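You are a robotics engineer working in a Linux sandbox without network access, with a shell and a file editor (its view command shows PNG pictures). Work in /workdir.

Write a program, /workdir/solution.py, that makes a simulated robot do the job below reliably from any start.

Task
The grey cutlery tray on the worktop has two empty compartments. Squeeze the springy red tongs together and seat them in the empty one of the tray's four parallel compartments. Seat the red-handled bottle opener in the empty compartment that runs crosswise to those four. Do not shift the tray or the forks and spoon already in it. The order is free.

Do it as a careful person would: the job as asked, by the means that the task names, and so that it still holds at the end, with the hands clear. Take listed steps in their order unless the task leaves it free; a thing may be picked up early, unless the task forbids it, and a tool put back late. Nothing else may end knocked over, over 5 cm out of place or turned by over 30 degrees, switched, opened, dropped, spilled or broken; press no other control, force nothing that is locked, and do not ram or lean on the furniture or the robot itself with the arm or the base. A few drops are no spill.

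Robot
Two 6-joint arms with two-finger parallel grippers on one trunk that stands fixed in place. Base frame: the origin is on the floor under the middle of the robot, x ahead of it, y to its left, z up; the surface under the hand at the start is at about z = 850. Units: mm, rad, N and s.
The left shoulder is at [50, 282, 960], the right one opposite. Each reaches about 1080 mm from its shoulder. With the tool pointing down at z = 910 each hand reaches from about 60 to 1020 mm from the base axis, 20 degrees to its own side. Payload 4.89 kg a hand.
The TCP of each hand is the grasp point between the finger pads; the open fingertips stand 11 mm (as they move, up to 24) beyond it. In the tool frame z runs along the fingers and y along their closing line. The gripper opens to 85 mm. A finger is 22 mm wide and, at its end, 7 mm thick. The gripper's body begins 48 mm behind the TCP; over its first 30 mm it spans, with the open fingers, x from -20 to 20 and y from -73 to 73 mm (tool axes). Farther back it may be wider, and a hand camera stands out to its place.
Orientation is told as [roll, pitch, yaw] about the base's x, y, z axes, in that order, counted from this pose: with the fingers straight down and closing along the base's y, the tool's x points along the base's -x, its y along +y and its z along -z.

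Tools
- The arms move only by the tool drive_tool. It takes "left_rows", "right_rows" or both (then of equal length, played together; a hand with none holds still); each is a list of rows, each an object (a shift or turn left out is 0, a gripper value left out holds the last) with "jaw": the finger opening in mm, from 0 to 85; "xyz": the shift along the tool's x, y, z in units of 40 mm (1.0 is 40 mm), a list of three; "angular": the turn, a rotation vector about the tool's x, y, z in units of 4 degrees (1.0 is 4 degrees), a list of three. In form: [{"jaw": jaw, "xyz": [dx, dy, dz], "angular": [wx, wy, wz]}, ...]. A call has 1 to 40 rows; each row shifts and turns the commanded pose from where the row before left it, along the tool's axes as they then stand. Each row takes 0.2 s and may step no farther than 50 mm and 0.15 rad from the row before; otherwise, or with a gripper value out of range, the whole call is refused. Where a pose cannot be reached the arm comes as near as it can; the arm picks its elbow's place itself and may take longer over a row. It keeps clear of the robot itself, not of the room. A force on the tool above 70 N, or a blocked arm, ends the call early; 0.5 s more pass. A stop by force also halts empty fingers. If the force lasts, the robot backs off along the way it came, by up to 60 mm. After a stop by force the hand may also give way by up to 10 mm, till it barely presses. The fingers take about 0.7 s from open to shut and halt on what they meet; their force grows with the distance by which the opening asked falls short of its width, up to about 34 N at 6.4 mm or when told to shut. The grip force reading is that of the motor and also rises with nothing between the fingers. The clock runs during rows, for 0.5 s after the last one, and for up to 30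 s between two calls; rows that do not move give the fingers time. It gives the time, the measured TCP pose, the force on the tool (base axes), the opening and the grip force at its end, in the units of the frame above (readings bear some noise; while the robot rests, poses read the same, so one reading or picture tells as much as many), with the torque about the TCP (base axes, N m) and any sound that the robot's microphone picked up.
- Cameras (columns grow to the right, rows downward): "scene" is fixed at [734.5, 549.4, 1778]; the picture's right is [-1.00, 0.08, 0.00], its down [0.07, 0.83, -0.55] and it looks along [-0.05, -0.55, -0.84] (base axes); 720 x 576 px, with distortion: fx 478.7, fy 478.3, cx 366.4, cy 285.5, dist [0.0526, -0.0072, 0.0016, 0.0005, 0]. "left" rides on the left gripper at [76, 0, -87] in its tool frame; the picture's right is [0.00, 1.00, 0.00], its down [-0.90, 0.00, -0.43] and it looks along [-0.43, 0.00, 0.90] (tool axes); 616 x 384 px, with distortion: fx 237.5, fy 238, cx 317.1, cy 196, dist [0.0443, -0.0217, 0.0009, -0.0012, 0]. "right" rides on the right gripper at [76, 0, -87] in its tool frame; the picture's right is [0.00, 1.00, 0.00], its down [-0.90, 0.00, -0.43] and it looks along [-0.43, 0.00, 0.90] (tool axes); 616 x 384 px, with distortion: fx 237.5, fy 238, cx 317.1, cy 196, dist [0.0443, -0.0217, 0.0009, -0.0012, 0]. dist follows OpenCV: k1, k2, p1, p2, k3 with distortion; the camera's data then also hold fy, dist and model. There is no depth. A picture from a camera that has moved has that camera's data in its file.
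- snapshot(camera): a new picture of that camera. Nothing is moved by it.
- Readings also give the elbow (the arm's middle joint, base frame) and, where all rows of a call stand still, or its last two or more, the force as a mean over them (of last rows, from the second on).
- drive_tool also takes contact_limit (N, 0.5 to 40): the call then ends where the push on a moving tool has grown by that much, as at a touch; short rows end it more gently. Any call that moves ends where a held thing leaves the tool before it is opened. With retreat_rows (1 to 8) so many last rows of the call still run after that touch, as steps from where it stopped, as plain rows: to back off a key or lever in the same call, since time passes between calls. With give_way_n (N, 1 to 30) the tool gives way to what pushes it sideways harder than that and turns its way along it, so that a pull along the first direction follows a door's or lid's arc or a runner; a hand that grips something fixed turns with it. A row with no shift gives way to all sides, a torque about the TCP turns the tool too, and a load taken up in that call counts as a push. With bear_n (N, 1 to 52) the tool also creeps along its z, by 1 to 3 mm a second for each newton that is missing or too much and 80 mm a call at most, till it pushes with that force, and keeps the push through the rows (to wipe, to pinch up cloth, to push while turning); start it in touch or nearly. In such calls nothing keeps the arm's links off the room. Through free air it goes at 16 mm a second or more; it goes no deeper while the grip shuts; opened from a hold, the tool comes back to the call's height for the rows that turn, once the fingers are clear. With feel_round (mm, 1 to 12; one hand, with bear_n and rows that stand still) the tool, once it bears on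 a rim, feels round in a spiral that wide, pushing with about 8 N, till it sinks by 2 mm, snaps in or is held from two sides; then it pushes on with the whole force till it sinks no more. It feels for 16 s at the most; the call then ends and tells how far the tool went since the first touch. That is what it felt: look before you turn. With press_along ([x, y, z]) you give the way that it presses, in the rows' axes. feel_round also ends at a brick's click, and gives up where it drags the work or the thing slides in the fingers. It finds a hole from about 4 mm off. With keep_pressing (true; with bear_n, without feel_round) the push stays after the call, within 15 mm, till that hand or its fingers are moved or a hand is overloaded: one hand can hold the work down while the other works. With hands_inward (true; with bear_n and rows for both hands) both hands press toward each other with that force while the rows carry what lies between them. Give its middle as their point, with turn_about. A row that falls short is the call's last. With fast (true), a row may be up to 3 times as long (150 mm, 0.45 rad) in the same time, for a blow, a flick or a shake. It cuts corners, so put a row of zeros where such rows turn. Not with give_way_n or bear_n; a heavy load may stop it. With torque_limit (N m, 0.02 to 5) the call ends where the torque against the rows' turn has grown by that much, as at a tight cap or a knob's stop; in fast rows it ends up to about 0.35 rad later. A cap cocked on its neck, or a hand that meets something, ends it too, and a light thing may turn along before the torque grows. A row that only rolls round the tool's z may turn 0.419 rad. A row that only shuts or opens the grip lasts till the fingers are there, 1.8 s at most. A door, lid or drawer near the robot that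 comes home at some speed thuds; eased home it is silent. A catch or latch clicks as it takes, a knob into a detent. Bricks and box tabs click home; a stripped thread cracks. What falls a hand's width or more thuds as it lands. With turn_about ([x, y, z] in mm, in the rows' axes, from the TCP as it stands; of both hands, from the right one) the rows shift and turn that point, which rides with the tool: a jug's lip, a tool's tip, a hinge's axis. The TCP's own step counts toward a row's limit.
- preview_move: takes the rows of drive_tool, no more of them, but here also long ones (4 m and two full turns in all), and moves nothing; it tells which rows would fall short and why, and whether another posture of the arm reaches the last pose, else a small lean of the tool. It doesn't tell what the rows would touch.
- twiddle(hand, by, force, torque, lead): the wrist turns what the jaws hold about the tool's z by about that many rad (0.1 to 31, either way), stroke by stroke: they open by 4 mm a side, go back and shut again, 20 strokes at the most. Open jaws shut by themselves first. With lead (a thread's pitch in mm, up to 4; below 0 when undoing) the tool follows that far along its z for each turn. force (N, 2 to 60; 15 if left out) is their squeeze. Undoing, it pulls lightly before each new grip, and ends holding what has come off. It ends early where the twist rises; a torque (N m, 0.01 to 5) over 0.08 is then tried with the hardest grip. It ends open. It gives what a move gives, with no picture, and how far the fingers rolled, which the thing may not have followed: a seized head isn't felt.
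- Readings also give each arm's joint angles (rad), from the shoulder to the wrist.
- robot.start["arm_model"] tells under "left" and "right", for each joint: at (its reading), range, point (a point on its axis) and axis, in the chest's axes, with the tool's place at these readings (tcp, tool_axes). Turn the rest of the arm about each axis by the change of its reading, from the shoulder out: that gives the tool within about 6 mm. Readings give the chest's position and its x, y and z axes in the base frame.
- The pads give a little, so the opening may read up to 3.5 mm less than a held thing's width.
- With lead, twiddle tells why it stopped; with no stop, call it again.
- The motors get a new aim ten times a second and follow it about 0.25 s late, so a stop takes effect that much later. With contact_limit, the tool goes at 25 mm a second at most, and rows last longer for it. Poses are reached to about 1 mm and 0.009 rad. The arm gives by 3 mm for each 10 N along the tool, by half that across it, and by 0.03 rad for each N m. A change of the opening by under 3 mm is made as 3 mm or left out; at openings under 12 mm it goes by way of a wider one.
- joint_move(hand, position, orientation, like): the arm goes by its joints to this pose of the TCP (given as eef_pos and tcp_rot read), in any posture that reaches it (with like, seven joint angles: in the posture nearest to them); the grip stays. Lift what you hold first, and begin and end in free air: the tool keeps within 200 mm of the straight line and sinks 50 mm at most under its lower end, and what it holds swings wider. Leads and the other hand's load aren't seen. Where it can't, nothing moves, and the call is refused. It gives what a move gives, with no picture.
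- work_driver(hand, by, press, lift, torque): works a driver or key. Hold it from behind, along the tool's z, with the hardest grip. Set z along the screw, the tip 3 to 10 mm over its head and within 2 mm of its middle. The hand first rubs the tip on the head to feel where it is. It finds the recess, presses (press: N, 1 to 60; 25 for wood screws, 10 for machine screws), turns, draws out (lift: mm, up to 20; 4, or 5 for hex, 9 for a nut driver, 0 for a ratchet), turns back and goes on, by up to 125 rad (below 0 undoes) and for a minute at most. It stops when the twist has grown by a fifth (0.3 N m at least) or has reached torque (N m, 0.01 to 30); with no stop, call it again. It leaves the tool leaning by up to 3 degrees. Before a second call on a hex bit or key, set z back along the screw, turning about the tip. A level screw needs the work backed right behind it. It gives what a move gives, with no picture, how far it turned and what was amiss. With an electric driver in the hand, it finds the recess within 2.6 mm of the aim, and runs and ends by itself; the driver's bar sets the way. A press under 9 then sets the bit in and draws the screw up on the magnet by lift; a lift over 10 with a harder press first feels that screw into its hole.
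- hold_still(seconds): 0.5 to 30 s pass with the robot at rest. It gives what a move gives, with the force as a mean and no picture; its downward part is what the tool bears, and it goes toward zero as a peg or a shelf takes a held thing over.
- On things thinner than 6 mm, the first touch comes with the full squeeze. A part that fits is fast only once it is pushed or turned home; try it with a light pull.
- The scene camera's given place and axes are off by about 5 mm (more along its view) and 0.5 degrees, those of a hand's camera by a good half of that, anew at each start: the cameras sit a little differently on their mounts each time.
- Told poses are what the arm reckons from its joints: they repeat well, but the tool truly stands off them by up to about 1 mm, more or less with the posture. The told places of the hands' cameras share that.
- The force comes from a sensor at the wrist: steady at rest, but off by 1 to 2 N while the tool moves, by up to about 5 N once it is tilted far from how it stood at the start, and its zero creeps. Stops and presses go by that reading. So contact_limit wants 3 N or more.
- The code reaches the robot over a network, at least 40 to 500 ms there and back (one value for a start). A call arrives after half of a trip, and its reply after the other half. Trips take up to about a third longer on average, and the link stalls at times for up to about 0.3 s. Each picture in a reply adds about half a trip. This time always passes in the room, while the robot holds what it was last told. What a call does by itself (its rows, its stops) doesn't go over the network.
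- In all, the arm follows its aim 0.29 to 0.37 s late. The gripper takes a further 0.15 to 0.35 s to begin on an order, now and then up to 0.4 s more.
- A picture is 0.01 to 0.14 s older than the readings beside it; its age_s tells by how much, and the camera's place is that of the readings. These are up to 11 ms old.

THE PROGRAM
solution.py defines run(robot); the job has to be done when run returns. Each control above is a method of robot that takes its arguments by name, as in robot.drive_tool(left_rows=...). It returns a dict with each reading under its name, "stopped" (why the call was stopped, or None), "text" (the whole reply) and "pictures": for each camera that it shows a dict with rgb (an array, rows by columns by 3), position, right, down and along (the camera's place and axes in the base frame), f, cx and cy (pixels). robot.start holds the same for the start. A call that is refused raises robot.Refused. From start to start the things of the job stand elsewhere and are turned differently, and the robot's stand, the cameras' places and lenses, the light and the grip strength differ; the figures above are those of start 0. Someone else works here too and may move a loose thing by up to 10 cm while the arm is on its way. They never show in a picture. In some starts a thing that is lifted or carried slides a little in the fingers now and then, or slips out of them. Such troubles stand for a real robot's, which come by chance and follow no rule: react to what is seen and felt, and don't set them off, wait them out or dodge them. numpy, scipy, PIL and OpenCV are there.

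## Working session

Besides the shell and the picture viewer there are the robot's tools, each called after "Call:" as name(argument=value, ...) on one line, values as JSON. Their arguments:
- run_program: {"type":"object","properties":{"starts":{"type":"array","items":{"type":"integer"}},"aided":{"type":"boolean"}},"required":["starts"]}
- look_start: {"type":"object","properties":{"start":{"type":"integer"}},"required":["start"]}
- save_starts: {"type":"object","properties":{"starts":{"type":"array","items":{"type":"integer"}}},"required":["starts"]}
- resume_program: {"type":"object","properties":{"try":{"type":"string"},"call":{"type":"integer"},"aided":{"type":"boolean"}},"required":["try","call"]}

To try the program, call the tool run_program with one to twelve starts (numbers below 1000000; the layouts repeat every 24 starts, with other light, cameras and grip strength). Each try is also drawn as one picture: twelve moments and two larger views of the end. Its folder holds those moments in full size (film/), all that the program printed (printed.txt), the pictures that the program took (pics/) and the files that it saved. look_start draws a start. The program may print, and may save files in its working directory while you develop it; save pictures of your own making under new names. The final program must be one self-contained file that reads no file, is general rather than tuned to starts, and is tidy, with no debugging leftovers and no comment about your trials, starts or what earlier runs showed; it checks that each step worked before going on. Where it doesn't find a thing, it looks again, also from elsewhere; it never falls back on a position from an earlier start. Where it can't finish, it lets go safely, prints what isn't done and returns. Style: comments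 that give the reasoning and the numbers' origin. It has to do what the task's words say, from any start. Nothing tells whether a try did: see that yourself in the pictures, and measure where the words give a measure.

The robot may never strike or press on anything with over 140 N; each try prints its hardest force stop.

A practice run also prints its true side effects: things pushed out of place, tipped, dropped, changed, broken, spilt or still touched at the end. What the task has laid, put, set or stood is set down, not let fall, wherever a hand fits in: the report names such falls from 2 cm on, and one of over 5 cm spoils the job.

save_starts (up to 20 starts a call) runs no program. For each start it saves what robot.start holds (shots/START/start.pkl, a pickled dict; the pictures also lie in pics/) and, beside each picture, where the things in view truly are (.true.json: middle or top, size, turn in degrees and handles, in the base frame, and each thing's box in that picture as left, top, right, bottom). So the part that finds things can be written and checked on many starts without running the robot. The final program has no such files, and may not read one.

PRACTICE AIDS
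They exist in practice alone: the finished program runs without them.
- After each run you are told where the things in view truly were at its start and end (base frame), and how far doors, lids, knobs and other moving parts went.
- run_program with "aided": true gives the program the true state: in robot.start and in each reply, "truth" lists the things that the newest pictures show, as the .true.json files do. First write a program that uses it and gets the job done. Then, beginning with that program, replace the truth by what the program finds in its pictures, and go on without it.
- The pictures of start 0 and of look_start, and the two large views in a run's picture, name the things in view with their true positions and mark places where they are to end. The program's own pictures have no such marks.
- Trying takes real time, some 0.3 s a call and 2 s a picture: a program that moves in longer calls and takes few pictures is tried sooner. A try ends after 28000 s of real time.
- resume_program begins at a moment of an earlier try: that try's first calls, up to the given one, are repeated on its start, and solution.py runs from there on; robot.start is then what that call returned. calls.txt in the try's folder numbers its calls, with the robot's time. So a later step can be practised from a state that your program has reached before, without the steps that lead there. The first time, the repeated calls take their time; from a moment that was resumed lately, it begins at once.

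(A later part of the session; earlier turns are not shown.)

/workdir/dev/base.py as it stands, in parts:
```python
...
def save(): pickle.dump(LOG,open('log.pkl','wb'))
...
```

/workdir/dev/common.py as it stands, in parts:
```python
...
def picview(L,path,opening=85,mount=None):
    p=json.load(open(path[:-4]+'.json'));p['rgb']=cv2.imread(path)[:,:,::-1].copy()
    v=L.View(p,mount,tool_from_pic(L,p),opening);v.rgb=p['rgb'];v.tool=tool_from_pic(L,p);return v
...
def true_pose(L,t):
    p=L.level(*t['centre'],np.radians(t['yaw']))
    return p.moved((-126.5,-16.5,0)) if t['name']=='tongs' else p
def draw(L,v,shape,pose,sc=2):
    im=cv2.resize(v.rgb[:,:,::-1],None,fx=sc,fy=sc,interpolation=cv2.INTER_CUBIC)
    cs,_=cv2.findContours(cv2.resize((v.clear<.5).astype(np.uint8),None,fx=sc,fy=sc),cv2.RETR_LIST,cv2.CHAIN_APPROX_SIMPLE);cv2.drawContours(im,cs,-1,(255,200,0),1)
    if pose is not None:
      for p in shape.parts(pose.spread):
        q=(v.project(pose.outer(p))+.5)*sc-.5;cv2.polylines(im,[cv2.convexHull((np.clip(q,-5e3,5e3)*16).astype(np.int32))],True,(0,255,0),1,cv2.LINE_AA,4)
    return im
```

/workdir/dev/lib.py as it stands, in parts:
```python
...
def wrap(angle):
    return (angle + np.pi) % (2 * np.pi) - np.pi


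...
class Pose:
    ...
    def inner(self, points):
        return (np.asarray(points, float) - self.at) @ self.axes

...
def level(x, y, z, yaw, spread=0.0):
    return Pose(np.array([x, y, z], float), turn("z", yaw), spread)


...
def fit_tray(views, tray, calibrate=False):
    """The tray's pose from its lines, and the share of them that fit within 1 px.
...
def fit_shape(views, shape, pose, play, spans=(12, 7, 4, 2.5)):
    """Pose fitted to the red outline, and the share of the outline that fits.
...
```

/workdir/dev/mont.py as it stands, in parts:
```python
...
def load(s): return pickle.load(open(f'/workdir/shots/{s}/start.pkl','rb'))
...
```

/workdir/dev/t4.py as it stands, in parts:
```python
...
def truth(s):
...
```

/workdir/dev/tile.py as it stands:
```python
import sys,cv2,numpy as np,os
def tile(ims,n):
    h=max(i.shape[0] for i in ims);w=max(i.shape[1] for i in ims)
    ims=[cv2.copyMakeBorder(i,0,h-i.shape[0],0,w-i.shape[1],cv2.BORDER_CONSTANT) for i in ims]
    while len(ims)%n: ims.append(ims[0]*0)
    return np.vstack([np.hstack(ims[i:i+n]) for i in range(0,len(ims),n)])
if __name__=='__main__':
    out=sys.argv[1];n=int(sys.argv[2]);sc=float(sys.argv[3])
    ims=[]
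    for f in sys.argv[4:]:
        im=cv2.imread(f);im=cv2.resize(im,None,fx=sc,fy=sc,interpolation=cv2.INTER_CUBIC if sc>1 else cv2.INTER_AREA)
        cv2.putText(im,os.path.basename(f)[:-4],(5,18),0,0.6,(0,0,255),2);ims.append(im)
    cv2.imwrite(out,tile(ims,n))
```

```bash
cd /workdir/dev; cat p1_head.py p2_view.py p3_tray.py
```

```text
"""Seat the tongs and the bottle opener in the cutlery tray.

Units are mm, rad and N; places are in the base frame unless said otherwise.
"""
from dataclasses import dataclass, replace

import cv2
import numpy as np
from scipy.ndimage import gaussian_filter1d, map_coordinates, uniform_filter1d
from scipy.optimize import least_squares
from scipy.spatial.transform import Rotation

TABLE = 850.0                      # worktop height, from the robot's description
UP = np.array([0.0, 0.0, 1.0])

# The tray's measures, in its own frame: origin in the middle, y along the four
# parallel compartments and toward the crosswise one.
TRAY_HALF = (138.6, 173.7)         # outline of the rim
RIM, DIVIDER_TOP, FLOOR = TABLE + 50, TABLE + 46.2, TABLE + 4
LANE_PITCH = 68.0                  # dividers stand at x = -68, 0 and 68
CROSS_DIVIDER = 105.0
LANE_ENDS = (-170.0, 104.0)        # inner length of a parallel compartment: 274
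CROSS_MIDDLE, CROSS_HALF_LENGTH = 138.0, 135.0


class Trouble(Exception):
    """A step did not work; the message says what was seen or felt."""


def heading(angle):
    """Level unit vector at this angle from the base's x."""
    return np.array([np.cos(angle), np.sin(angle), 0.0])


def wrap(angle):
    return (angle + np.pi) % (2 * np.pi) - np.pi


def turn(axis, angle):
    return Rotation.from_euler(axis, angle).as_matrix()


def box(xs, ys, zs):
    return np.array([(x, y, z) for x in xs for y in ys for z in zs], float)


@dataclass(frozen=True)
class Pose:
    """A frame: its origin and its axes (as columns). Spread is the tongs' opening."""
    at: np.ndarray
    axes: np.ndarray
    spread: float = 0.0

    def outer(self, points):
        return np.asarray(points, float) @ self.axes.T + self.at

    def inner(self, points):
        return (np.asarray(points, float) - self.at) @ self.axes

    def carry(self, pose):
        """A pose given in this frame, told in the base frame."""
        return Pose(self.outer(pose.at), self.axes @ pose.axes, pose.spread)

    def relate(self, pose):
        """A pose given in the base frame, told in this frame."""
        return Pose(self.inner(pose.at), self.axes.T @ pose.axes, pose.spread)

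    def moved(self, shift=(0, 0, 0), spin=(0, 0, 0), spread=0.0):
        """Shifted and turned along its own axes."""
        return Pose(self.outer(shift), self.axes @ Rotation.from_rotvec(spin).as_matrix(),
                    self.spread + spread)

    def raised(self, by):
        return replace(self, at=self.at + by * UP)

    @property
    def yaw(self):
        return np.arctan2(self.axes[1, 0], self.axes[0, 0])


def level(x, y, z, yaw, spread=0.0):
    return Pose(np.array([x, y, z], float), turn("z", yaw), spread)


# ---------------------------------------------------------------- pictures

def fingertip_reach(opening):
    """How far the fingertips stand beyond the TCP: 11 open, 24 shut, on a 57 mm link."""
    return np.sqrt(57.0 ** 2 - (opening / 2 - 5) ** 2) - 32.5


def gripper_solids(opening):
    """Convex lumps, in the tool frame, that cover the gripper as its camera sees it."""
    inner, tip = opening / 2, fingertip_reach(opening)
    solids = [box((-38, 38), (-38, 38), (-80, -69))]
    for side in (-1, 1):
        pad = box((-11, 11), (inner, inner + 12), (tip - 38, tip))
        knuckle = box((-14, 14), (inner, inner + 32), (tip - 56, tip - 35))
        link = np.vstack([box((-20, 20), (inner + 1, inner + 14), (tip - 50, tip - 39)),
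                          box((-20, 20), (7, 20), (-80,))])
        crank = np.vstack([box((-14, 14), (inner + 14, inner + 32), (tip - 50,)),
                           box((-14, 14), (30, 73), (-85,))])
        solids += [solid * (1, side, 1) for solid in (pad, knuckle, link, crank)]
    return solids


class View:
    """One picture with its camera. Mount is that camera's (shared) correction."""

    def __init__(self, picture, mount=None, tool=None, opening=0.0):
        self.origin = np.array(picture["position"], float)
        self.axes = np.array([picture[k] for k in ("right", "down", "along")], float)
        self.focal = np.array([picture["f"], picture.get("fy", picture["f"])])
        self.centre = np.array([picture["cx"], picture["cy"]])
        self.dist = np.array(picture.get("dist", np.zeros(5)), float)
        self.mount = np.zeros(6) if mount is None else mount
        rgb = cv2.GaussianBlur(picture["rgb"].astype(np.float32), (0, 0), 0.6)
        self.luma = rgb.mean(axis=2)
        self.clear = np.ones(self.luma.shape, np.float32)
        if tool is not None:
            self._mask_gripper(tool, opening)
        self._measure_red(rgb)

    def _mask_gripper(self, tool, opening):
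        for solid in gripper_solids(opening):
            local = (tool.outer(solid) - self.origin) @ self.axes.T
            pixels = local[:, :2] / np.maximum(local[:, 2:], 5) * self.focal + self.centre
            cv2.fillConvexPoly(self.clear, cv2.convexHull(pixels.astype(np.int32)), 0)
        # 7 px more cover the mount's 3 mm of play at the fingers' distance.
        self.clear = cv2.erode(self.clear, np.ones((15, 15), np.uint8))

    def _measure_red(self, rgb):
        # Worktop and tray are near grey, so the pale pixels tell the colour cast.
        top, bottom = rgb.max(axis=2), rgb.min(axis=2)
        pale = (bottom > 0.65 * top) & (bottom > 60) & (top < 250)
        if pale.sum() > 500:
            rgb = rgb / np.median(rgb[pale] / self.luma[pale][:, None], axis=0)
        r, g, b = np.moveaxis(rgb, 2, 0)
        # Wood, teapot and labels are brown or orange (green well over blue). The
        # measure is linear, so that blur leaves its edges where they are.
        self.redness = np.maximum(r - g - 1.5 * np.maximum(g - b, 0), 0).astype(np.float32)
        self.red = np.clip((self.redness / (r + 20) - 0.15) / 0.2, 0, 1).astype(np.float32)

    def eye(self, mount=None):
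        mount = self.mount if mount is None else mount
        return self.origin + mount[:3] @ self.axes

    def project(self, points, mount=None):
        mount = self.mount if mount is None else mount
        axes = Rotation.from_rotvec(mount[3:]).as_matrix() @ self.axes
        local = (np.asarray(points, float) - self.eye(mount)) @ axes.T
        depth = np.maximum(local[..., 2], 1e-3)
        x, y = np.clip(local[..., 0] / depth, -9, 9), np.clip(local[..., 1] / depth, -9, 9)
        k1, k2, p1, p2 = self.dist[:4]
        r2 = np.minimum(x * x + y * y, 2.6)    # the lens model holds to the corners only
        gain = 1 + k1 * r2 + k2 * r2 * r2
        bent = np.stack([x * gain + 2 * p1 * x * y + p2 * (r2 + 2 * x * x),
                         y * gain + p1 * (r2 + 2 * y * y) + 2 * p2 * x * y], axis=-1)
        return bent * self.focal + self.centre

    @staticmethod
    def sample(image, pixels):
        """Values at these pixels; 0 outside the picture."""
        return map_coordinates(image, [pixels[..., 1], pixels[..., 0]], order=1)

    def sees(self, pixels):
        return self.sample(self.clear, pixels) > 0.99

    def from_above(self, image, frame, xs, ys):
        """The image laid on the frame's x-y plane, indexed [x, y]."""
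        grid = np.stack(np.meshgrid(xs, ys, [0.0], indexing="ij"), axis=-1)[:, :, 0]
        return cv2.remap(image, self.project(frame.outer(grid)).astype(np.float32), None,
                         cv2.INTER_LINEAR)


def profiles(view, image, pixels, normals, span):
    """The image across a line, every half pixel, averaged 1 px to both sides along it."""
    steps = np.arange(-span, span + 0.25, 0.5)
    across = pixels[:, None] + steps[:, None] * normals[:, None]
    along = (normals[:, ::-1] * (1, -1))[:, None]
    values = np.mean([view.sample(image, across + k * along) for k in (-1, 0, 1)], axis=0)
    return steps, values, view.sees(across)


def best_peaks(steps, response, seen, span):
    """Offset and height of each row's peak, the nearer ones being preferred."""
    inner = response[:, 1:-1]
    usable = (inner >= response[:, :-2]) & (inner > response[:, 2:]) & (np.abs(steps[1:-1]) <= span)
    usable &= uniform_filter1d(seen.astype(float), 7, axis=1)[:, 1:-1] > 0.99
    k = (inner * usable / (1 + (steps[1:-1] / span) ** 2)).argmax(axis=1)
    rows = np.arange(len(k))
    before, peak, after = (response[rows, k + i] for i in range(3))
    between = 0.25 * (after - before) / np.maximum(2 * peak - before - after, 1e-6)
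    return steps[k + 1] + np.clip(between, -0.25, 0.25), peak * usable[rows, k]


# ---------------------------------------------------------------- the tray

def tray_lines():
    """(from, to, is_rim): the dividers' bright tops, and the rim's outline clockwise."""
    (w, h), top = TRAY_HALF, DIVIDER_TOP
    lines = [((k * LANE_PITCH, -160, top), (k * LANE_PITCH, 95, top), False) for k in (-1, 0, 1)]
    lines.append(((-125, CROSS_DIVIDER, top), (125, CROSS_DIVIDER, top), False))
    for s in (-1, 1):                          # stopping short of the round corners
        lines.append(((s * w, s * 158, RIM), (s * w, -s * 158, RIM), True))
        lines.append(((-s * 123, s * h, RIM), (s * 123, s * h, RIM), True))
    return [(np.array(a), np.array(b), is_rim) for a, b, is_rim in lines]


def search_tray(views):
    """Rough tray poses, best first: its lines are slid over the views laid flat."""
    cell, middle = 3.0, np.array([650.0, 0.0, RIM - 2])
    span = np.arange(-540, 541, cell)          # all that both arms reach
    size = len(span)
    flat = []
    for view in views:
        light = np.log(view.luma + 10)
        ridge = cv2.morphologyEx(light, cv2.MORPH_TOPHAT, np.ones((5, 5), np.uint8))
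        flat.append([view.from_above(cv2.blur(image, (2, 2), anchor=(0, 0)), level(*middle, 0), span, span)
                     for image in (light, ridge, view.clear)])
    found = []
    for degrees in range(0, 180, 2):
        spin = cv2.getRotationMatrix2D(((size - 1) / 2,) * 2, -degrees, 1.0)
        step, line = np.zeros((2, 2, size, size), np.float32), np.zeros((2, size, size), np.float32)
        for images in flat:
            light, ridge, clear = (cv2.warpAffine(i, spin, (size, size)) for i in images)
            clear = cv2.erode(clear, np.ones((5, 5), np.uint8)) > 0.99
            for axis in (0, 1):
                rise = (np.roll(light, -1, axis) - np.roll(light, 1, axis)) * clear
                thin = (ridge - np.maximum(np.roll(ridge, 2, axis), np.roll(ridge, -2, axis))) * clear
                # Capped, so that one hard edge can't stand in for all the lines.
                step[axis, 0] = np.maximum(step[axis, 0], np.clip(-rise / 0.25, 0, 1))
                step[axis, 1] = np.maximum(step[axis, 1], np.clip(rise / 0.25, 0, 1))
                line[axis] = np.maximum(line[axis], np.clip(thin / 0.08, 0, 1))
        for flip in (1, -1):
            score = 0
            for a, b, is_rim in tray_lines():
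                axis = int(a[1] == b[1])
                centre = flip * (a + b)[:2] / 2
                image = step[axis, int(centre[axis] > 0)] if is_rim else line[axis]
                mean = uniform_filter1d(image, int(np.linalg.norm(b - a) / cell), axis=1 - axis)
                score = score + np.roll(mean, tuple(-np.round(centre / cell).astype(int)), (0, 1))
            i, j = np.unravel_index(score.argmax(), score.shape)
            yaw = np.radians(degrees)
            x, y, _ = level(*middle, yaw).outer([span[i], span[j], 0])
            found.append((score[i, j], level(x, y, 0, yaw + (flip < 0) * np.pi)))
    return [pose for _, pose in sorted(found, key=lambda item: -item[0])]


def match_tray(view, tray, span):
    """Points of the tray's lines, the pixels where they show, the lines' normals,
    and how many points were looked for."""
    matches, sought = [], 0
    for a, b, is_rim in tray_lines():
        outward = np.cross(UP, b - a)
        if is_rim and (tray.inner(view.eye()) - a) @ outward > 0:
            continue                           # from outside, the wall shows below the rim
        points = np.linspace(a, b, 32)
        pixels = view.project(tray.outer(points))
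        normals = np.gradient(pixels, axis=0)[:, ::-1] * (1, -1)
        normals /= np.linalg.norm(normals, axis=1, keepdims=True) + 1e-9
        aside = view.project(tray.outer(points + outward / 100)) - pixels
        normals *= np.sign((normals * aside).sum(axis=1, keepdims=True))
        steps, light, seen = profiles(view, view.luma, pixels, normals, span + 4)
        if is_rim:
            response = 2 * gaussian_filter1d(light, 1.5, axis=1, order=1)
        else:
            # A 2.5 mm top looks wider from near by; the filter's width goes with it.
            width = np.clip(1.2 * view.focal[0] / (view.eye()[2] - a[2]), 1.0, 3.0) * 2
            response = -width ** 2 * gaussian_filter1d(light, width, axis=1, order=2)
        offset, height = best_peaks(steps, response, seen, span)
        visible = view.sees(pixels)
        good = visible & (height > (0.03 if is_rim else 0.012) * light.mean(axis=1))
        sought += visible.sum()
        matches.append(np.hstack([points, pixels + offset[:, None] * normals, normals])[good])
    matches = np.vstack(matches)
    return matches[:, :3], matches[:, 3:5], matches[:, 5:], sought


def fit_tray(views, tray, calibrate=False):
    """The tray's pose from its lines, and the share of them that fit within 1 px.

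    With calibrate, the views are of one camera, and its mount is corrected too:
    seen from several sides, the tray agrees with itself only for the true mount.
    """
    mount = views[0].mount.copy() if calibrate else None
    play = np.repeat([2.0, 0.004], 3)          # how far off a hand camera is said to be
    for span in (9, 5, 3, 2):
        matches = [match_tray(view, tray, span) for view in views]
        if sum(len(points) for points, *_ in matches) < 30:
            return tray, 0.0

        def misses(x):
            pose = tray.moved((x[0], x[1], 0), (0, 0, x[2] / 200))
            trial = x[3:] * play if calibrate else None
            return np.concatenate([((view.project(pose.outer(points), trial) - pixels) * normals).sum(axis=1)
                                   for view, (points, pixels, normals, _) in zip(views, matches)])

        # Neighbouring points err alike, so all count as fewer than they are.
        first = np.r_[0, 0, 0, mount / play] if calibrate else np.zeros(3)
        x = least_squares(lambda x: np.r_[misses(x), x[:3] / 30, x[3:] * 0.7], first,
                          loss="soft_l1", f_scale=0.5).x
        share = (np.abs(misses(x)) < 1).sum() / max(sum(m[3] for m in matches), 100)
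        tray = tray.moved((x[0], x[1], 0), (0, 0, x[2] / 200))
        if calibrate:
            mount = views[0].mount[:] = x[3:] * play
    return tray, share


def find_tray(views):
    """The best fitting of the likeliest rough poses, or None."""
    fits = [fit_tray(views, pose) for pose in search_tray(views)[:5]]
    tray, share = max(fits, key=lambda fit: fit[1])
    return tray, share


def lane_middle(index):
    return (index - 1.5) * LANE_PITCH


def lane_clutter(views, tray):
    """Contrast along each parallel compartment's floor; steel glints, bare plastic doesn't."""
    clutter = np.full(4, np.nan)
    for index in range(4):
        floor = tray.moved((lane_middle(index), np.mean(LANE_ENDS), FLOOR + 8))
        xs, ys = np.arange(-16.0, 17), np.arange(-100.0, 101)
        for view in views:
            light = np.log(view.from_above(view.luma, floor, xs, ys) + 10)
            seen = view.from_above(view.clear, floor, xs, ys).min(axis=0) > 0.99
            eye = floor.inner(view.eye())
            # The 34 mm of wall must leave the floor's middle in sight.
            if seen.mean() > 0.6 and abs(eye[0]) * 34 / eye[2] < 25:
                along = np.abs(light - np.median(light[:, seen], axis=1, keepdims=True))
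                detail = np.abs(along - cv2.blur(along, (15, 1)))[:, seen]
                clutter[index] = np.fmax(clutter[index], np.percentile(detail, 95))
    return clutter
```

```bash
cd /workdir/dev; cat p4_shapes.py; cat common.py; cat t6.py; cat t4.py; cat base.py
```

```text
# ---------------------------------------------------------------- the two red things

DIM = dict(s0=18.0, s1=161.5, y0=8.7, y1=27.0, h0=10.0, h1=10.0, t=1.9, s2=206.5, s3=261.0, y2=31.3, y3=37.3,
           h2=7.0, h3=15.0, t2=1.5, cap=8.0, capz=14.0,
           o0=-70.0, o1=-58.0, o2=-35.0, o3=19.0, r0=7.0, r1=11.3, r2=11.3, r3=8.5)


def rings(stations):
    """Points of a body of revolution about x, from (x, radius) pairs."""
    angles = np.linspace(0, 2 * np.pi, 12, endpoint=False)
    return np.array([(x, r * np.cos(a), r * np.sin(a)) for x, r in stations for a in angles])


def blade(stations, half_thickness):
    """Points of an upright strip, from (x, y, half height) triples."""
    return np.vstack([box((x,), (y - half_thickness, y + half_thickness), (-h, h)) for x, y, h in stations])


class Tongs:
    """Frame: origin on the hinge at half height, x toward the tips, z along the hinge.
    Spread is how far each arm is turned from where the spring holds it."""
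    name = "tongs"
    rest_height = 15.0
    anchors = ((90, 18), (90, -18), (40, 0))

    @staticmethod
    def parts(spread):
        d = DIM
        sleeve = blade([(d['s0'], d['y0'], d['h0']), (d['s1'], d['y1'], d['h1'])], d['t'])
        tip = blade([(d['s2'] + f * (d['s3'] - d['s2']), d['y2'] + f * (d['y3'] - d['y2']), h) for f, h in
                     [(0, d['h2']), (.35, d['h3'] * .95), (.55, d['h3']), (.8, d['h3'] * .8), (.95, d['h3'] * .45), (1, 2)]], d['t2'])
        cap = rings([(d['capz'] - 2.5, d['cap']), (d['capz'], d['cap'])])[:, ::-1]
        arm = [part @ turn("z", spread).T for part in (sleeve, tip)]
        return arm + [part * (1, -1, 1) for part in arm] + [cap]

    @staticmethod
    def template(spread):
        """Points that are red, and points beside them that are not."""
        red = np.r_[np.arange(22, 158, 7), np.arange(212, 256, 5)]
        on = np.c_[red, np.interp(red, (18, 161.5, 206.5, 261), (8.7, 27, 31.3, 37.3)), 0 * red]
        off = np.vstack([on + (0, 13, 0), on[red > 70] - (0, 13, 0),
                         [(x, 29.5, 0) for x in range(172, 200, 4)] + [(x, 39, 0) for x in (270, 276)]])
        on, off = (p @ turn("z", spread).T for p in (on, off))
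        return (np.vstack([on, on * (1, -1, 1)]), np.vstack([off, off * (1, -1, 1)]))


class Opener:
    """Frame: origin in its middle, x toward the steel loop, z across the loop's plane."""
    name = "bottle opener"
    rest_height = 11.5
    anchors = ((-25, 0), (-50, 0))

    @staticmethod
    def parts(spread):
        d = DIM
        return [rings([(d[f'o{i}'], d[f'r{i}']) for i in range(4)])]

    @staticmethod
    def template(spread):
        along = np.arange(-62, 16, 6)
        on = [(x, y, 0) for x in along for y in (-5.5, 0, 5.5)]
        off = [(x, y, 0) for x in along for y in (-18, 18)]
        off += [(x, y, 0) for x in (-84, -78, 27, 33) for y in (-8, -4, 0, 4, 8)]
        return np.array(on), np.array(off)


def search_shape(view, shape, height, spread=0.0):
    """The level pose at this height whose template best covers red, and that score."""
    cell, reach = 2.0, 300                     # every template is shorter than reach
    corner = np.array([200.0, -950.0]) - reach
    xs, ys = np.arange(0, 900 + 2 * reach, cell), np.arange(0, 1900 + 2 * reach, cell)
    frame = level(*corner, height, 0)
    # Closing fills the white glints on the red; what isn't seen counts as half red.
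    red = cv2.morphologyEx(view.red, cv2.MORPH_CLOSE, np.ones((3, 3), np.uint8)) * view.clear
    red, clear = (view.from_above(image, frame, xs, ys) for image in (red, view.clear))
    border = int(reach / cell)
    seeds = np.argwhere(red[border:-border, border:-border] > 0.5) + border
    if len(seeds) < 20:
        return None, 0.0
    seeds = seeds[::len(seeds) // 600 + 1]
    thick = cv2.dilate(red, np.ones((2, 2), np.uint8)) + 0.3 * (1 - clear)
    on, off = shape.template(spread)
    best = (0.0, None)
    for yaw in np.radians(np.arange(0, 360, 2)):
        for anchor in shape.anchors:
            def cover(image, points):
                steps = np.round((points - (*anchor, 0)) @ turn("z", yaw).T / cell).astype(int)
                return image[seeds[:, :1] + steps[:, 0], seeds[:, 1:] + steps[:, 1]].mean(axis=1)
            score = cover(thick, on) - 1.5 * cover(red, off)
            if score.max() > best[0]:
                place = level(*(corner + cell * seeds[score.argmax()]), height, yaw, spread)
                best = (score.max(), place.moved((-anchor[0], -anchor[1], 0)))
    return best[1], best[0]


def match_outline(view, shape, pose, span):
    """Like match_tray, for the outline of the red parts. Points are told as a part's
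    two corners and a share, so that they follow the tongs' spread."""
    parts = shape.parts(pose.spread)
    shown = [view.project(pose.outer(part)).astype(np.float32) for part in parts]
    hulls = [cv2.convexHull(pixels, returnPoints=False)[:, 0] for pixels in shown]
    rows, first = [], 0
    for index, (pixels, hull) in enumerate(zip(shown, hulls)):
        others = [shown[k][hulls[k]] for k in range(len(parts)) if k != index]
        for i, j in zip(hull, np.roll(hull, -1)):
            edge = pixels[j] - pixels[i]
            length = np.linalg.norm(edge)
            count = int(min(length, 600) / 3 + 0.7)
            for share in (np.arange(count) + 0.5) / max(count, 1):
                at = pixels[i] + share * edge
                if all(cv2.pointPolygonTest(o, (float(at[0]), float(at[1])), True) < -2 for o in others):
                    rows.append((first + i, first + j, share, *at, edge[1] / length, -edge[0] / length))
        first += len(pixels)
    rows = np.array(rows).reshape(-1, 7)
    rows = rows[view.sees(rows[:, 3:5])]
    if not len(rows):
        return rows, 0
    steps, redness, seen = profiles(view, view.redness, rows[:, 3:5], rows[:, 5:], span + 3)
    offset, height = best_peaks(steps, -2 * gaussian_filter1d(redness, 1.2, axis=1, order=1), seen, span)
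    rows[:, 3:5] += offset[:, None] * rows[:, 5:]
    return rows[height > max(0.25 * np.percentile(height, 75), 2.0)], len(rows)


def fit_shape(views, shape, pose, play, spans=(12, 7, 4, 2.5)):
    """Pose fitted to the red outline, and the share of the outline that fits.

    Play tells how far the first guess may be off along and about its x, y, z and
    in spread; where it is 0, that value is known.
    """
    play = np.array(play, float)
    guess, x = pose, np.zeros(8)               # the eighth is the blur's widening, in px

    def posed(x):
        return guess.moved(x[:3] * play[:3], x[3:6] * play[3:6], x[6] * play[6])

    for span in spans:
        matches = [match_outline(view, shape, posed(x), span) for view in views]
        if sum(len(rows) for rows, _ in matches) < 15:
            return pose, 0.0

        def misses(x):
            trial = posed(x)
            corners = trial.outer(np.vstack(shape.parts(trial.spread)))
            result = []
            for view, (rows, _) in zip(views, matches):
                a, b = corners[rows[:, 0].astype(int)], corners[rows[:, 1].astype(int)]
                a, b = view.project(a), view.project(b)
                result.append(((a + rows[:, 2:3] * (b - a) - rows[:, 3:5]) * rows[:, 5:]).sum(axis=1) + 0.4 * x[7])
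            return np.concatenate(result)

        x = least_squares(lambda x: np.r_[misses(x), x], x, loss="soft_l1", f_scale=0.7, max_nfev=25).x
    return posed(x), (np.abs(misses(x)) < 1.5).sum() / max(sum(n for _, n in matches), 30)


import pickle,json,numpy as np,cv2,time
from scipy.spatial.transform import Rotation
from t4 import truth
from tile import tile
np.set_printoptions(precision=2,suppress=True,linewidth=200)
R0=np.diag([-1.,1,-1])
def start_views(L,s):
    d=pickle.load(open(f'/workdir/shots/{s}/start.pkl','rb'));V={}
    for h in('left','right'):
        tool=L.Pose(np.array(d[h+'_eef_pos']),Rotation.from_euler('xyz',d[h+'_tcp_rot']).as_matrix()@R0)
        V[h]=L.View(d['pictures'][h],None,tool,d[h+'_grip_width']);V[h].rgb=d['pictures'][h]['rgb']
    V['scene']=L.View(d['pictures']['scene']);V['scene'].rgb=d['pictures']['scene']['rgb']
    return V
def tool_from_pic(L,p):
    A=np.array([p['right'],p['down'],p['along']]);M=np.array([[0,1,0],[-.9027,0,-.4304],[-.4304,0,.9027]])
    R=A.T@M;return L.Pose(np.array(p['position'])-R@[76,0,-87.3],R)
def picview(L,path,opening=85,mount=None):
    p=json.load(open(path[:-4]+'.json'));p['rgb']=cv2.imread(path)[:,:,::-1].copy()
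    v=L.View(p,mount,tool_from_pic(L,p),opening);v.rgb=p['rgb'];v.tool=tool_from_pic(L,p);return v
STARTS=list(range(26))+[48,49]
def true_pose(L,t):
    p=L.level(*t['centre'],np.radians(t['yaw']))
    return p.moved((-126.5,-16.5,0)) if t['name']=='tongs' else p
def draw(L,v,shape,pose,sc=2):
    im=cv2.resize(v.rgb[:,:,::-1],None,fx=sc,fy=sc,interpolation=cv2.INTER_CUBIC)
    cs,_=cv2.findContours(cv2.resize((v.clear<.5).astype(np.uint8),None,fx=sc,fy=sc),cv2.RETR_LIST,cv2.CHAIN_APPROX_SIMPLE);cv2.drawContours(im,cs,-1,(255,200,0),1)
    if pose is not None:
      for p in shape.parts(pose.spread):
        q=(v.project(pose.outer(p))+.5)*sc-.5;cv2.polylines(im,[cv2.convexHull((np.clip(q,-5e3,5e3)*16).astype(np.int32))],True,(0,255,0),1,cv2.LINE_AA,4)
    return im
from common import *
import lib as L
for s in STARTS:
    V=start_views(L,s);T=truth(s%24);o=str(s)
    for sh,h in((L.Tongs,'right'),(L.Opener,'left')):
        t=time.time();p,sc=L.search_shape(V[h],sh,850+sh.rest_height);tp=true_pose(L,T[sh.name])
        if p is None:o+=' none';continue
        p2,q=L.fit_shape([V[h]],sh,p,[10,10,0,0,0,.1,0],spans=(6,4,2.5))
        o+=f' | {sc:.2f} {tp.inner(p2.at)[:2]} {np.degrees(L.wrap(p2.yaw-tp.yaw)):.1f} q{q:.2f} {time.time()-t:.1f}s'
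        p,sc=L.search_shape(V[h],L.Opener if h=='right' else L.Tongs,863);o+=f' other {sc:.2f}'
    print(o)
import json,numpy as np
from scipy.spatial.transform import Rotation as Rot
R0=np.diag([-1.,1,-1])
def rot(yaw,pitch=0.): return Rot.from_euler('z',yaw).as_matrix()@R0@Rot.from_euler('y',pitch).as_matrix()
def u(a): return np.array([np.cos(a),np.sin(a),0])
def kin(side,p,R):
    sg=1 if side=='left' else -1
    W=p-242*R[:,2]-[60,420*sg,960];rho=np.hypot(*W[:2]);phi=np.arctan2(W[1],W[0])+sg*np.arcsin(134/rho)
    r,n=u(phi),u(phi+np.pi/2);a=np.cross(R[:,2],n);a/=np.linalg.norm(a);V=W-100*a
    return np.hypot(V@r,V[2]),np.degrees(np.arctan2(-R[:,0]@np.cross(a,R[:,2]),-R[:,0]@a))
def truth(s):
    T={}
    for c in ['scene','left','right']:
        for t in json.load(open(f'/workdir/shots/{s}/pics/000_{c}.true.json'))['things']:
            k=t['name']
            if 'top' in t and k=='cutlery tray':k='g1' if t['size'][0]<100 else 'g2'
            if k=='mug' and k in T and T[k]['centre'][1]>t['centre'][1]:continue
            T[k]=t
    y=np.radians(T['g2']['yaw']);T['tray']=np.r_[(np.array(T['g2']['top'])-138*u(y+np.pi/2))[:2],y]
    if 'cutlery tray' in T:T['tray'][:2]=T['cutlery tray']['centre'][:2]
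    return T
if __name__=='__main__':
  for s in range(24):
    T=truth(s);y=np.radians(T['tongs']['yaw']);H=np.array(T['tongs']['centre'])-126.5*u(y)-16.5*u(y+np.pi/2);g=H+100*u(y);g[2]=882
    def rel(t): d=np.array(t['centre'])-g;return int(d@u(y)),int(d@u(y+np.pi/2))
    tr=T['tray'];d=g-[tr[0],tr[1],0];dt=np.hypot(max(abs(d@u(tr[2]))-145,0),max(abs(d@u(tr[2]+np.pi/2))-180,0))
    o=f"{s:2d} tum{rel(T['tumbler'])} tray {dt:.0f} pick %.0f %.0f |"%kin('right',g,rot(y+np.pi,.15))
    for fl in(0,1):
        ty=tr[2]+np.pi/2+fl*np.pi;G=np.array(T['g1']['top'])-28*u(ty);G[2]=990
        o+=' '+' '.join('%.0f/%.0f'%kin('right',G,rot(ty+np.pi,p)) for p in(0,.3))+' |'
    y=np.radians(T['bottle opener']['yaw']);g=np.array(T['bottle opener']['centre'])-12*u(y);d=np.array(T['cereal bowl']['centre'])-g
    o+=f" bowl {np.hypot(*d[:2])-75:.0f} R:%.0f "%kin('right',g+[0,0,100],rot(0))[0]
    G=np.array(T['g2']['top']);G[2]=960
    o+=' L %.0f R %.0f'%tuple(min(kin(a,G+k*u(tr[2]),rot(0))[0] for k in(-55,0,55)) for a in('left','right'))
    print(o)
import numpy as np, cv2, pickle, time
from scipy.spatial.transform import Rotation as Rot
np.set_printoptions(precision=2,suppress=True,linewidth=200)
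R0=np.diag([-1.,1,-1])
def rot(yaw,pitch=0.):
    # pitch about the tool's own y
    return Rot.from_euler('z',yaw).as_matrix()@R0@Rot.from_euler('y',pitch).as_matrix()
class Arm:
    def __init__(s,robot,side):
        s.r=robot;s.side=side;s.take(robot.start)
    def take(s,d):
        s.d=d
        s.p=np.array(d[s.side+'_eef_pos']);s.R=Rot.from_euler('xyz',d[s.side+'_tcp_rot']).as_matrix()@R0
        s.w=d[s.side+'_grip_width'];s.F=np.array(d[s.side+'_contact_force']);s.q=d[s.side+'_joint angles']
    def rows(s,p,R,step=40,astep=.13,jaw=None):
        p=np.array(p,float);rv=Rot.from_matrix(s.R.T@R).as_rotvec()
        n=int(max(1,np.ceil(np.linalg.norm(p-s.p)/step),np.ceil(np.linalg.norm(rv)/astep)))
        rows=[];Rc=s.R
        for i in range(n):
            r={'xyz':list(map(float,Rc.T@(p-s.p)/n/40)),'angular':list(map(float,rv/n/np.radians(4)))}
            if jaw is not None:r['jaw']=jaw
            rows.append(r);Rc=Rc@Rot.from_rotvec(rv/n).as_matrix()
        return rows
    def go(s,p,R,step=40,astep=.13,jaw=None,**k):
        rows=s.rows(p,R,step,astep,jaw)
        for i in range(0,len(rows),40):
            d=s.r.drive_tool(**{s.side+'_rows':rows[i:i+40]},**k);s.take(d)
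            if d['stopped']:break
        print(s.side,'t',d['t'],'err',s.p-p,np.degrees(Rot.from_matrix(R.T@s.R).as_rotvec()),'F',s.F,'w',s.w,d[s.side+'_gripper_force'],d['stopped'],list(d.get('pictures',{})))
        return d
    def jaw(s,w,n=1):
        d=s.r.drive_tool(**{s.side+'_rows':[{'jaw':w}]*n});s.take(d)
        print('jaw',w,'t',d['t'],'w',s.w,'gf',d[s.side+'_gripper_force'],'F',s.F,s.p,d['stopped'])
        return d
LOG=[]
def snap(robot,cam,tag=''):
    d=robot.snapshot(camera=cam);LOG.append((tag,cam,d));return d
def save(): pickle.dump(LOG,open('log.pkl','wb'))
def find(truth,name,key='centre'):
    return [t for t in truth if t['name']==name and key in t]
```

```bash
cd /workdir/dev; cat t3.py | head -80; cat /workdir/runs/003_start0/printed.txt | cut -c1-250 | head -60; ls /workdir/runs/003_start0 /workdir/runs/003_start0/pics; python3 -c "import numpy as np; print(np.load('corr3.npy'))"; cat /workdir/shots/0/pics/000_right.true.json | head -c 1500
```

```text
from cam import *
from tile import tile
D='/workdir/runs/003_start0/pics/'
x=np.load('corr3.npy')
ims=[]
for n in ['022','025','027','029','032']:
    c=Cam(loadpic(D+n+'_right.png'),x[10:]);row=[]
    for cx,cy,z in [(-122,-15,865),(-122,-15,877),(110,16,865),(110,-46,865)]:
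        y=np.radians(111);cc=np.array([622,-396])+np.array([[np.cos(y),-np.sin(y)],[np.sin(y),np.cos(y)]])@[cx,cy]
        im=c.rect(cc,y,z,70,36,.2)[:,:,::-1].copy()
        for k in range(-150,151,5):
            u=int(175+5*(k-cx));cv2.line(im,(u,0),(u,6 if k%10 else 14),(255,0,0))
            if k%20==0:cv2.putText(im,str(k),(u-14,28),0,.4,(255,0,0))
            v=int(90-5*(k-cy));cv2.line(im,(0,v),(6 if k%10 else 14,v),(255,0,0))
            if k%10==0:cv2.putText(im,str(k),(16,v+4),0,.4,(255,0,0))
        ims.append(im)
cv2.imwrite('m1.png',tile(ims,4))
<class 'list'>
[{'name': 'tongs', 'centre': [622.0, -396.0, 865.0], 'size': [269.0, 45.0, 30.0], 'yaw': 111.0, 'tilt': 0, 'foot_top_z': [850.0, 880.0], 'handles': [[647.0, -420.0, 865.0]]}, {'name': 'cutlery tray', 'top': [825.0, 62.0, 854.0], 'size': [58.0, 266.0]
left t 1.5 err [-0.6 -0.2 -0.3] [0.17 0.   0.  ] F [-0.5 -0.4  0.1] w 85.2 0.1 None []
t: 1.5
left_eef_pos: [559.4, 399.8, 1129.7]
left_tcp_rot: [-0.003, 0.0, 0.0]
left_contact_force: [-0.5, -0.4, 0.1]
left_moment: [0.06, -0.1, 0.01]
left_grip_width: 85.2
left_gripper_force: 0.1
left_joint angles: [-0.232, -0.023, 0.0, 1.627, 1.604, 1.567, -0.232]
left_elbow: [52.1, 411.1, 1384.9]
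right_eef_pos: [526.0, -194.5, 1137.6]
right_tcp_rot: [0.0, 0.002, -0.001]
right_contact_force: [0.3, 0.3, -0.1]
right_moment: [-0.03, 0.05, 0.02]
right_grip_width: 85.2
right_gripper_force: 0.1
right_joint angles: [0.188, 0.019, 0.0, 1.564, 1.583, 1.571, 0.19]
right_elbow: [67.0, -411.8, 1385.0]
left joints allow a turn about the tool's z of: [2.793, -3.142]
chest position: [-0.0, 0.1, 960.1]
chest axes: [[1.0, 0.0001, 0.0001], [-0.0001, 1.0, 0.0], [-0.0001, 0.0, 1.0]]
dict_keys(['stopped', 'text', 't', 'left_eef_pos', 'left_tcp_rot', 'left_contact_force', 'left_moment', 'left_grip_width', 'left_gripper_force', 'left_joint angles', 'left_elbow', 'right_eef_pos', 'right_tcp_rot', 'right_contact_force', 'right_moment
right t 4.1 err [-5.  -3.  -0.7] [-0.   -0.23 -0.11] F [-0.2 -0.3  0.9] w 85.2 0.1 None []
right t 5.2 err [-5.5 -3.8 27.5] [  0.02 -16.96  -0.11] F [0.3 0.  0.1] w 85.2 0.0 None []
right t 6.2 err [-6.8 -4.2 25.9] [-13.58 -13.13  85.8 ] F [0.1 0.2 0.7] w 85.2 0.1 None []
right t 9.5 err [ 0.4 -0.3 -1.2] [ 0.12  0.17 -0.3 ] F [0.1 0.4 0.5] w 85.2 0.1 None []
right t 13.0 err [ 0.2 -0.1  0.1] [0.11 0.   0.12] F [ 0.1 -0.2  0.7] w 85.2 0.1 None []
right t 16.5 err [ 0.3 -0.1  0.1] [-0.11  0.   -0.16] F [-0.1  0.3 -0.1] w 85.2 0.0 None []
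right t 17.9 err [-0.1  0.   0.3] [-0.04  0.11  0.12] F [0. 0. 0.] w 85.2 0.0 None []
taken
dict_keys(['stopped', 'text', 'taken', 'truth', 'pictures'])
right t 21.0 err [-0.2 -0.3 -0.8] [-0.12  0.29  0.19] F [0.4 0.5 0.6] w 85.2 0.1 None []
right t 22.5 err [ 0.6 -0.5  0.3] [ 0.17 -0.17  0.02] F [0.2 0.5 0.4] w 85.2 0.1 None []
right t 24.0 err [0.  0.3 0. ] [ 0.    0.23 -0.09] F [-0.3 -0.1  0.4] w 85.2 0.1 None []
right t 27.4 err [-0.7  0.4  0.6] [ 0.11 -0.   -0.16] F [ 0.7 -0.1 -0.4] w 85.2 0.1 None []
right t 28.7 err [0.28 0.89 0.4 ] [ 0.11 -0.17 -0.05] F [0.1 0.3 0.6] w 85.2 0.0 None []
right t 32.2 err [ 0.6 -0.6 -1.3] [-0.11 -0.17 -0.06] F [-0.3 -0.2 -0.3] w 85.2 0.0 None []
left t 35.9 err [ 0.5  0.5 -0.1] [ 0.17  0.34 -0.08] F [-0.8 -0.2  0.1] w 85.2 0.1 None []
left t 37.4 err [ 0.5 -0.4  0.4] [ 0.11 -0.23 -0.2 ] F [-0.4 -0.3  0.1] w 85.2 0.0 None []
left t 40.8 err [ 0.1 -0.5  0.2] [ 0.   -0.11  0.08] F [-0.7 -0.1  0.1] w 85.2 0.0 None []
left t 42.1 err [ 0.12  0.55 -0.7 ] [ 0.11 -0.29  0.08] F [-0.8 -0.3 -0.2] w 85.2 0.0 None []
left t 45.6 err [-0.4 -0.5 -0.1] [-0.29 -0.06  0.07] F [-0.8 -0.2  0.2] w 85.2 0.0 None []
/workdir/runs/003_start0:
calls.txt
film
film.png
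log.pkl
pics
printed.txt
solution.py

/workdir/runs/003_start0/pics:
000_left.json
000_left.png
000_right.json
000_right.png
000_scene.json
000_scene.png
003_right.json
003_right.png
006_right.json
006_right.png
008_right.json
008_right.png
010_right.json
010_right.png
013_right.json
013_right.png
015_right.json
015_right.png
017_right.json
017_right.png
020_right.json
020_right.png
022_right.json
022_right.png
025_right.json
025_right.png
027_right.json
027_right.png
029_right.json
029_right.png
032_right.json
032_right.png
034_left.json
034_left.png
037_left.json
037_left.png
039_left.json
039_left.png
041_left.json
041_left.png
044_left.json
044_left.png
[ 7.73728761e+02 -3.20424652e+01  1.38251713e+00  6.81057455e+01
  8.96121480e+02  1.05087994e+02  8.96586119e+02  1.38600265e+02
  1.73650091e+02  9.00252060e+02  7.50252589e-01  3.73228122e-01
 -2.07060002e+00  4.52857409e-03 -1.88728290e-03  1.58590183e-03]
{"time_s": 0.0, "things": [{"name": "tongs", "centre": [622.0, -396.0, 865.0], "size": [269.0, 45.0, 30.0], "yaw": 111.0, "tilt": 0, "foot_top_z": [850.0, 880.0], "handles": [[647.0, -420.0, 865.0]], "box": [127, 156, 263, 236]}, {"name": "cutlery tray", "top": [825.0, 62.0, 854.0], "size": [58.0, 266.0], "yaw": 79.0}, {"name": "bottle opener", "centre": [625.0, 356.0, 862.0], "size": [140.0, 41.0, 23.0], "yaw": -98.0, "tilt": 0, "foot_top_z": [850.0, 873.0], "handles": [[630.0, 387.0, 861.0]], "box": [596, 179, 648, 203]}, {"name": "cutlery tray", "top": [638.0, -6.0, 854.0], "size": [262.0, 56.0], "yaw": 79.0}, {"name": "cereal bowl", "centre": [810.0, 270.0, 884.0], "size": [150.0, 148.0, 68.0], "yaw": -90.0, "tilt": 0, "foot_top_z": [850.0, 918.0], "box": [523, 261, 620, 329]}, {"name": "sponge", "centre": [780.0, 430.0, 866.0], "corners": [[829.0, 452.0, 853.0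], [741.0, 467.0, 853.0], [731.0, 408.0, 867.0], [819.0, 393.0, 879.0]], "top_z": 882.0, "box": [606, 242, 647, 294]}, {"name": "fork", "centre": [779.0, -123.0, 865.0], "size": [195.0, 25.0, 22.0], "yaw": 169.0, "tilt": 0, "foot_top_z": [854.0, 876.0], "handles": [[806.0, -128.0, 861.0]], "box": [340, 228, 374, 300]}, {"name": "fork", "centre": [795.0, -155.0, 865.0], "size": [195.0, 25.0, 22.0], "yaw": 169.0, "tilt": 0, "foot_top_z": [854.0, 876.0], "handles": [[822.0, -160.0, 861.0]], "box": [325, 236, 355, 306]}, {"name": "fork", "centre": [779.0, -82.0, 865.0], "size": [195.0, 25.0, 22.0], "yaw": 169.0, "tilt":
```

```bash
cd /workdir/dev; cat > t7.py <<'E'
from common import *
import lib as L
D='/workdir/runs/003_start0/pics/'
mount=np.zeros(6)
TV=[picview(L,D+f'{n:03d}_right.png',85,mount) for n in (3,8,10,13,15,17)]
T=truth(0);tray=L.level(T['tray'][0],T['tray'][1],0,T['tray'][2])
tray,sh=L.fit_tray(TV,tray,True);print(tray.at,np.degrees(tray.yaw),sh,mount[:3],np.degrees(mount[3:]))
np.save('mount3.npy',mount)
V=[picview(L,D+f'{n:03d}_right.png',85,mount) for n in (20,22,25,27,29,32)]
tp=true_pose(L,T['tongs'])
p,q=L.fit_shape(V,L.Tongs,tp,[10,10,0,0,0,.1,0.02]);print(tp.inner(p.at),np.degrees(L.wrap(p.yaw-tp.yaw)),p.spread,q)
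cv2.imwrite('m1.png',tile([draw(L,v,L.Tongs,p,2) for v in V[:4]],2))
for v in V: print(v.tool.at,np.degrees(v.tool.yaw))
E
cat p1_head.py p2_view.py p3_tray.py p4_shapes.py > lib.py; python3 t7.py
```

```text
[773.69 -31.98   0.  ] 79.23133571638908 0.9771801140994295 [ 0.66  0.54 -1.8 ] [ 0.22 -0.13  0.11]
[-0.28 -0.63  0.  ] 0.801402880949092 -0.013329411185351605 0.8971397139713971
[ 622.34 -395.29 1048.59] 118.82836666322254
[ 622.57 -395.54  979.68] 119.01594918554714
[ 622.14 -394.76  959.41] 119.13733607337247
[ 621.94 -395.17  999.64] -150.86038559103793
[ 570.11 -423.99  979.46] -150.94221219509208
[ 623.11 -396.08  997.95] -60.87345559883511
```

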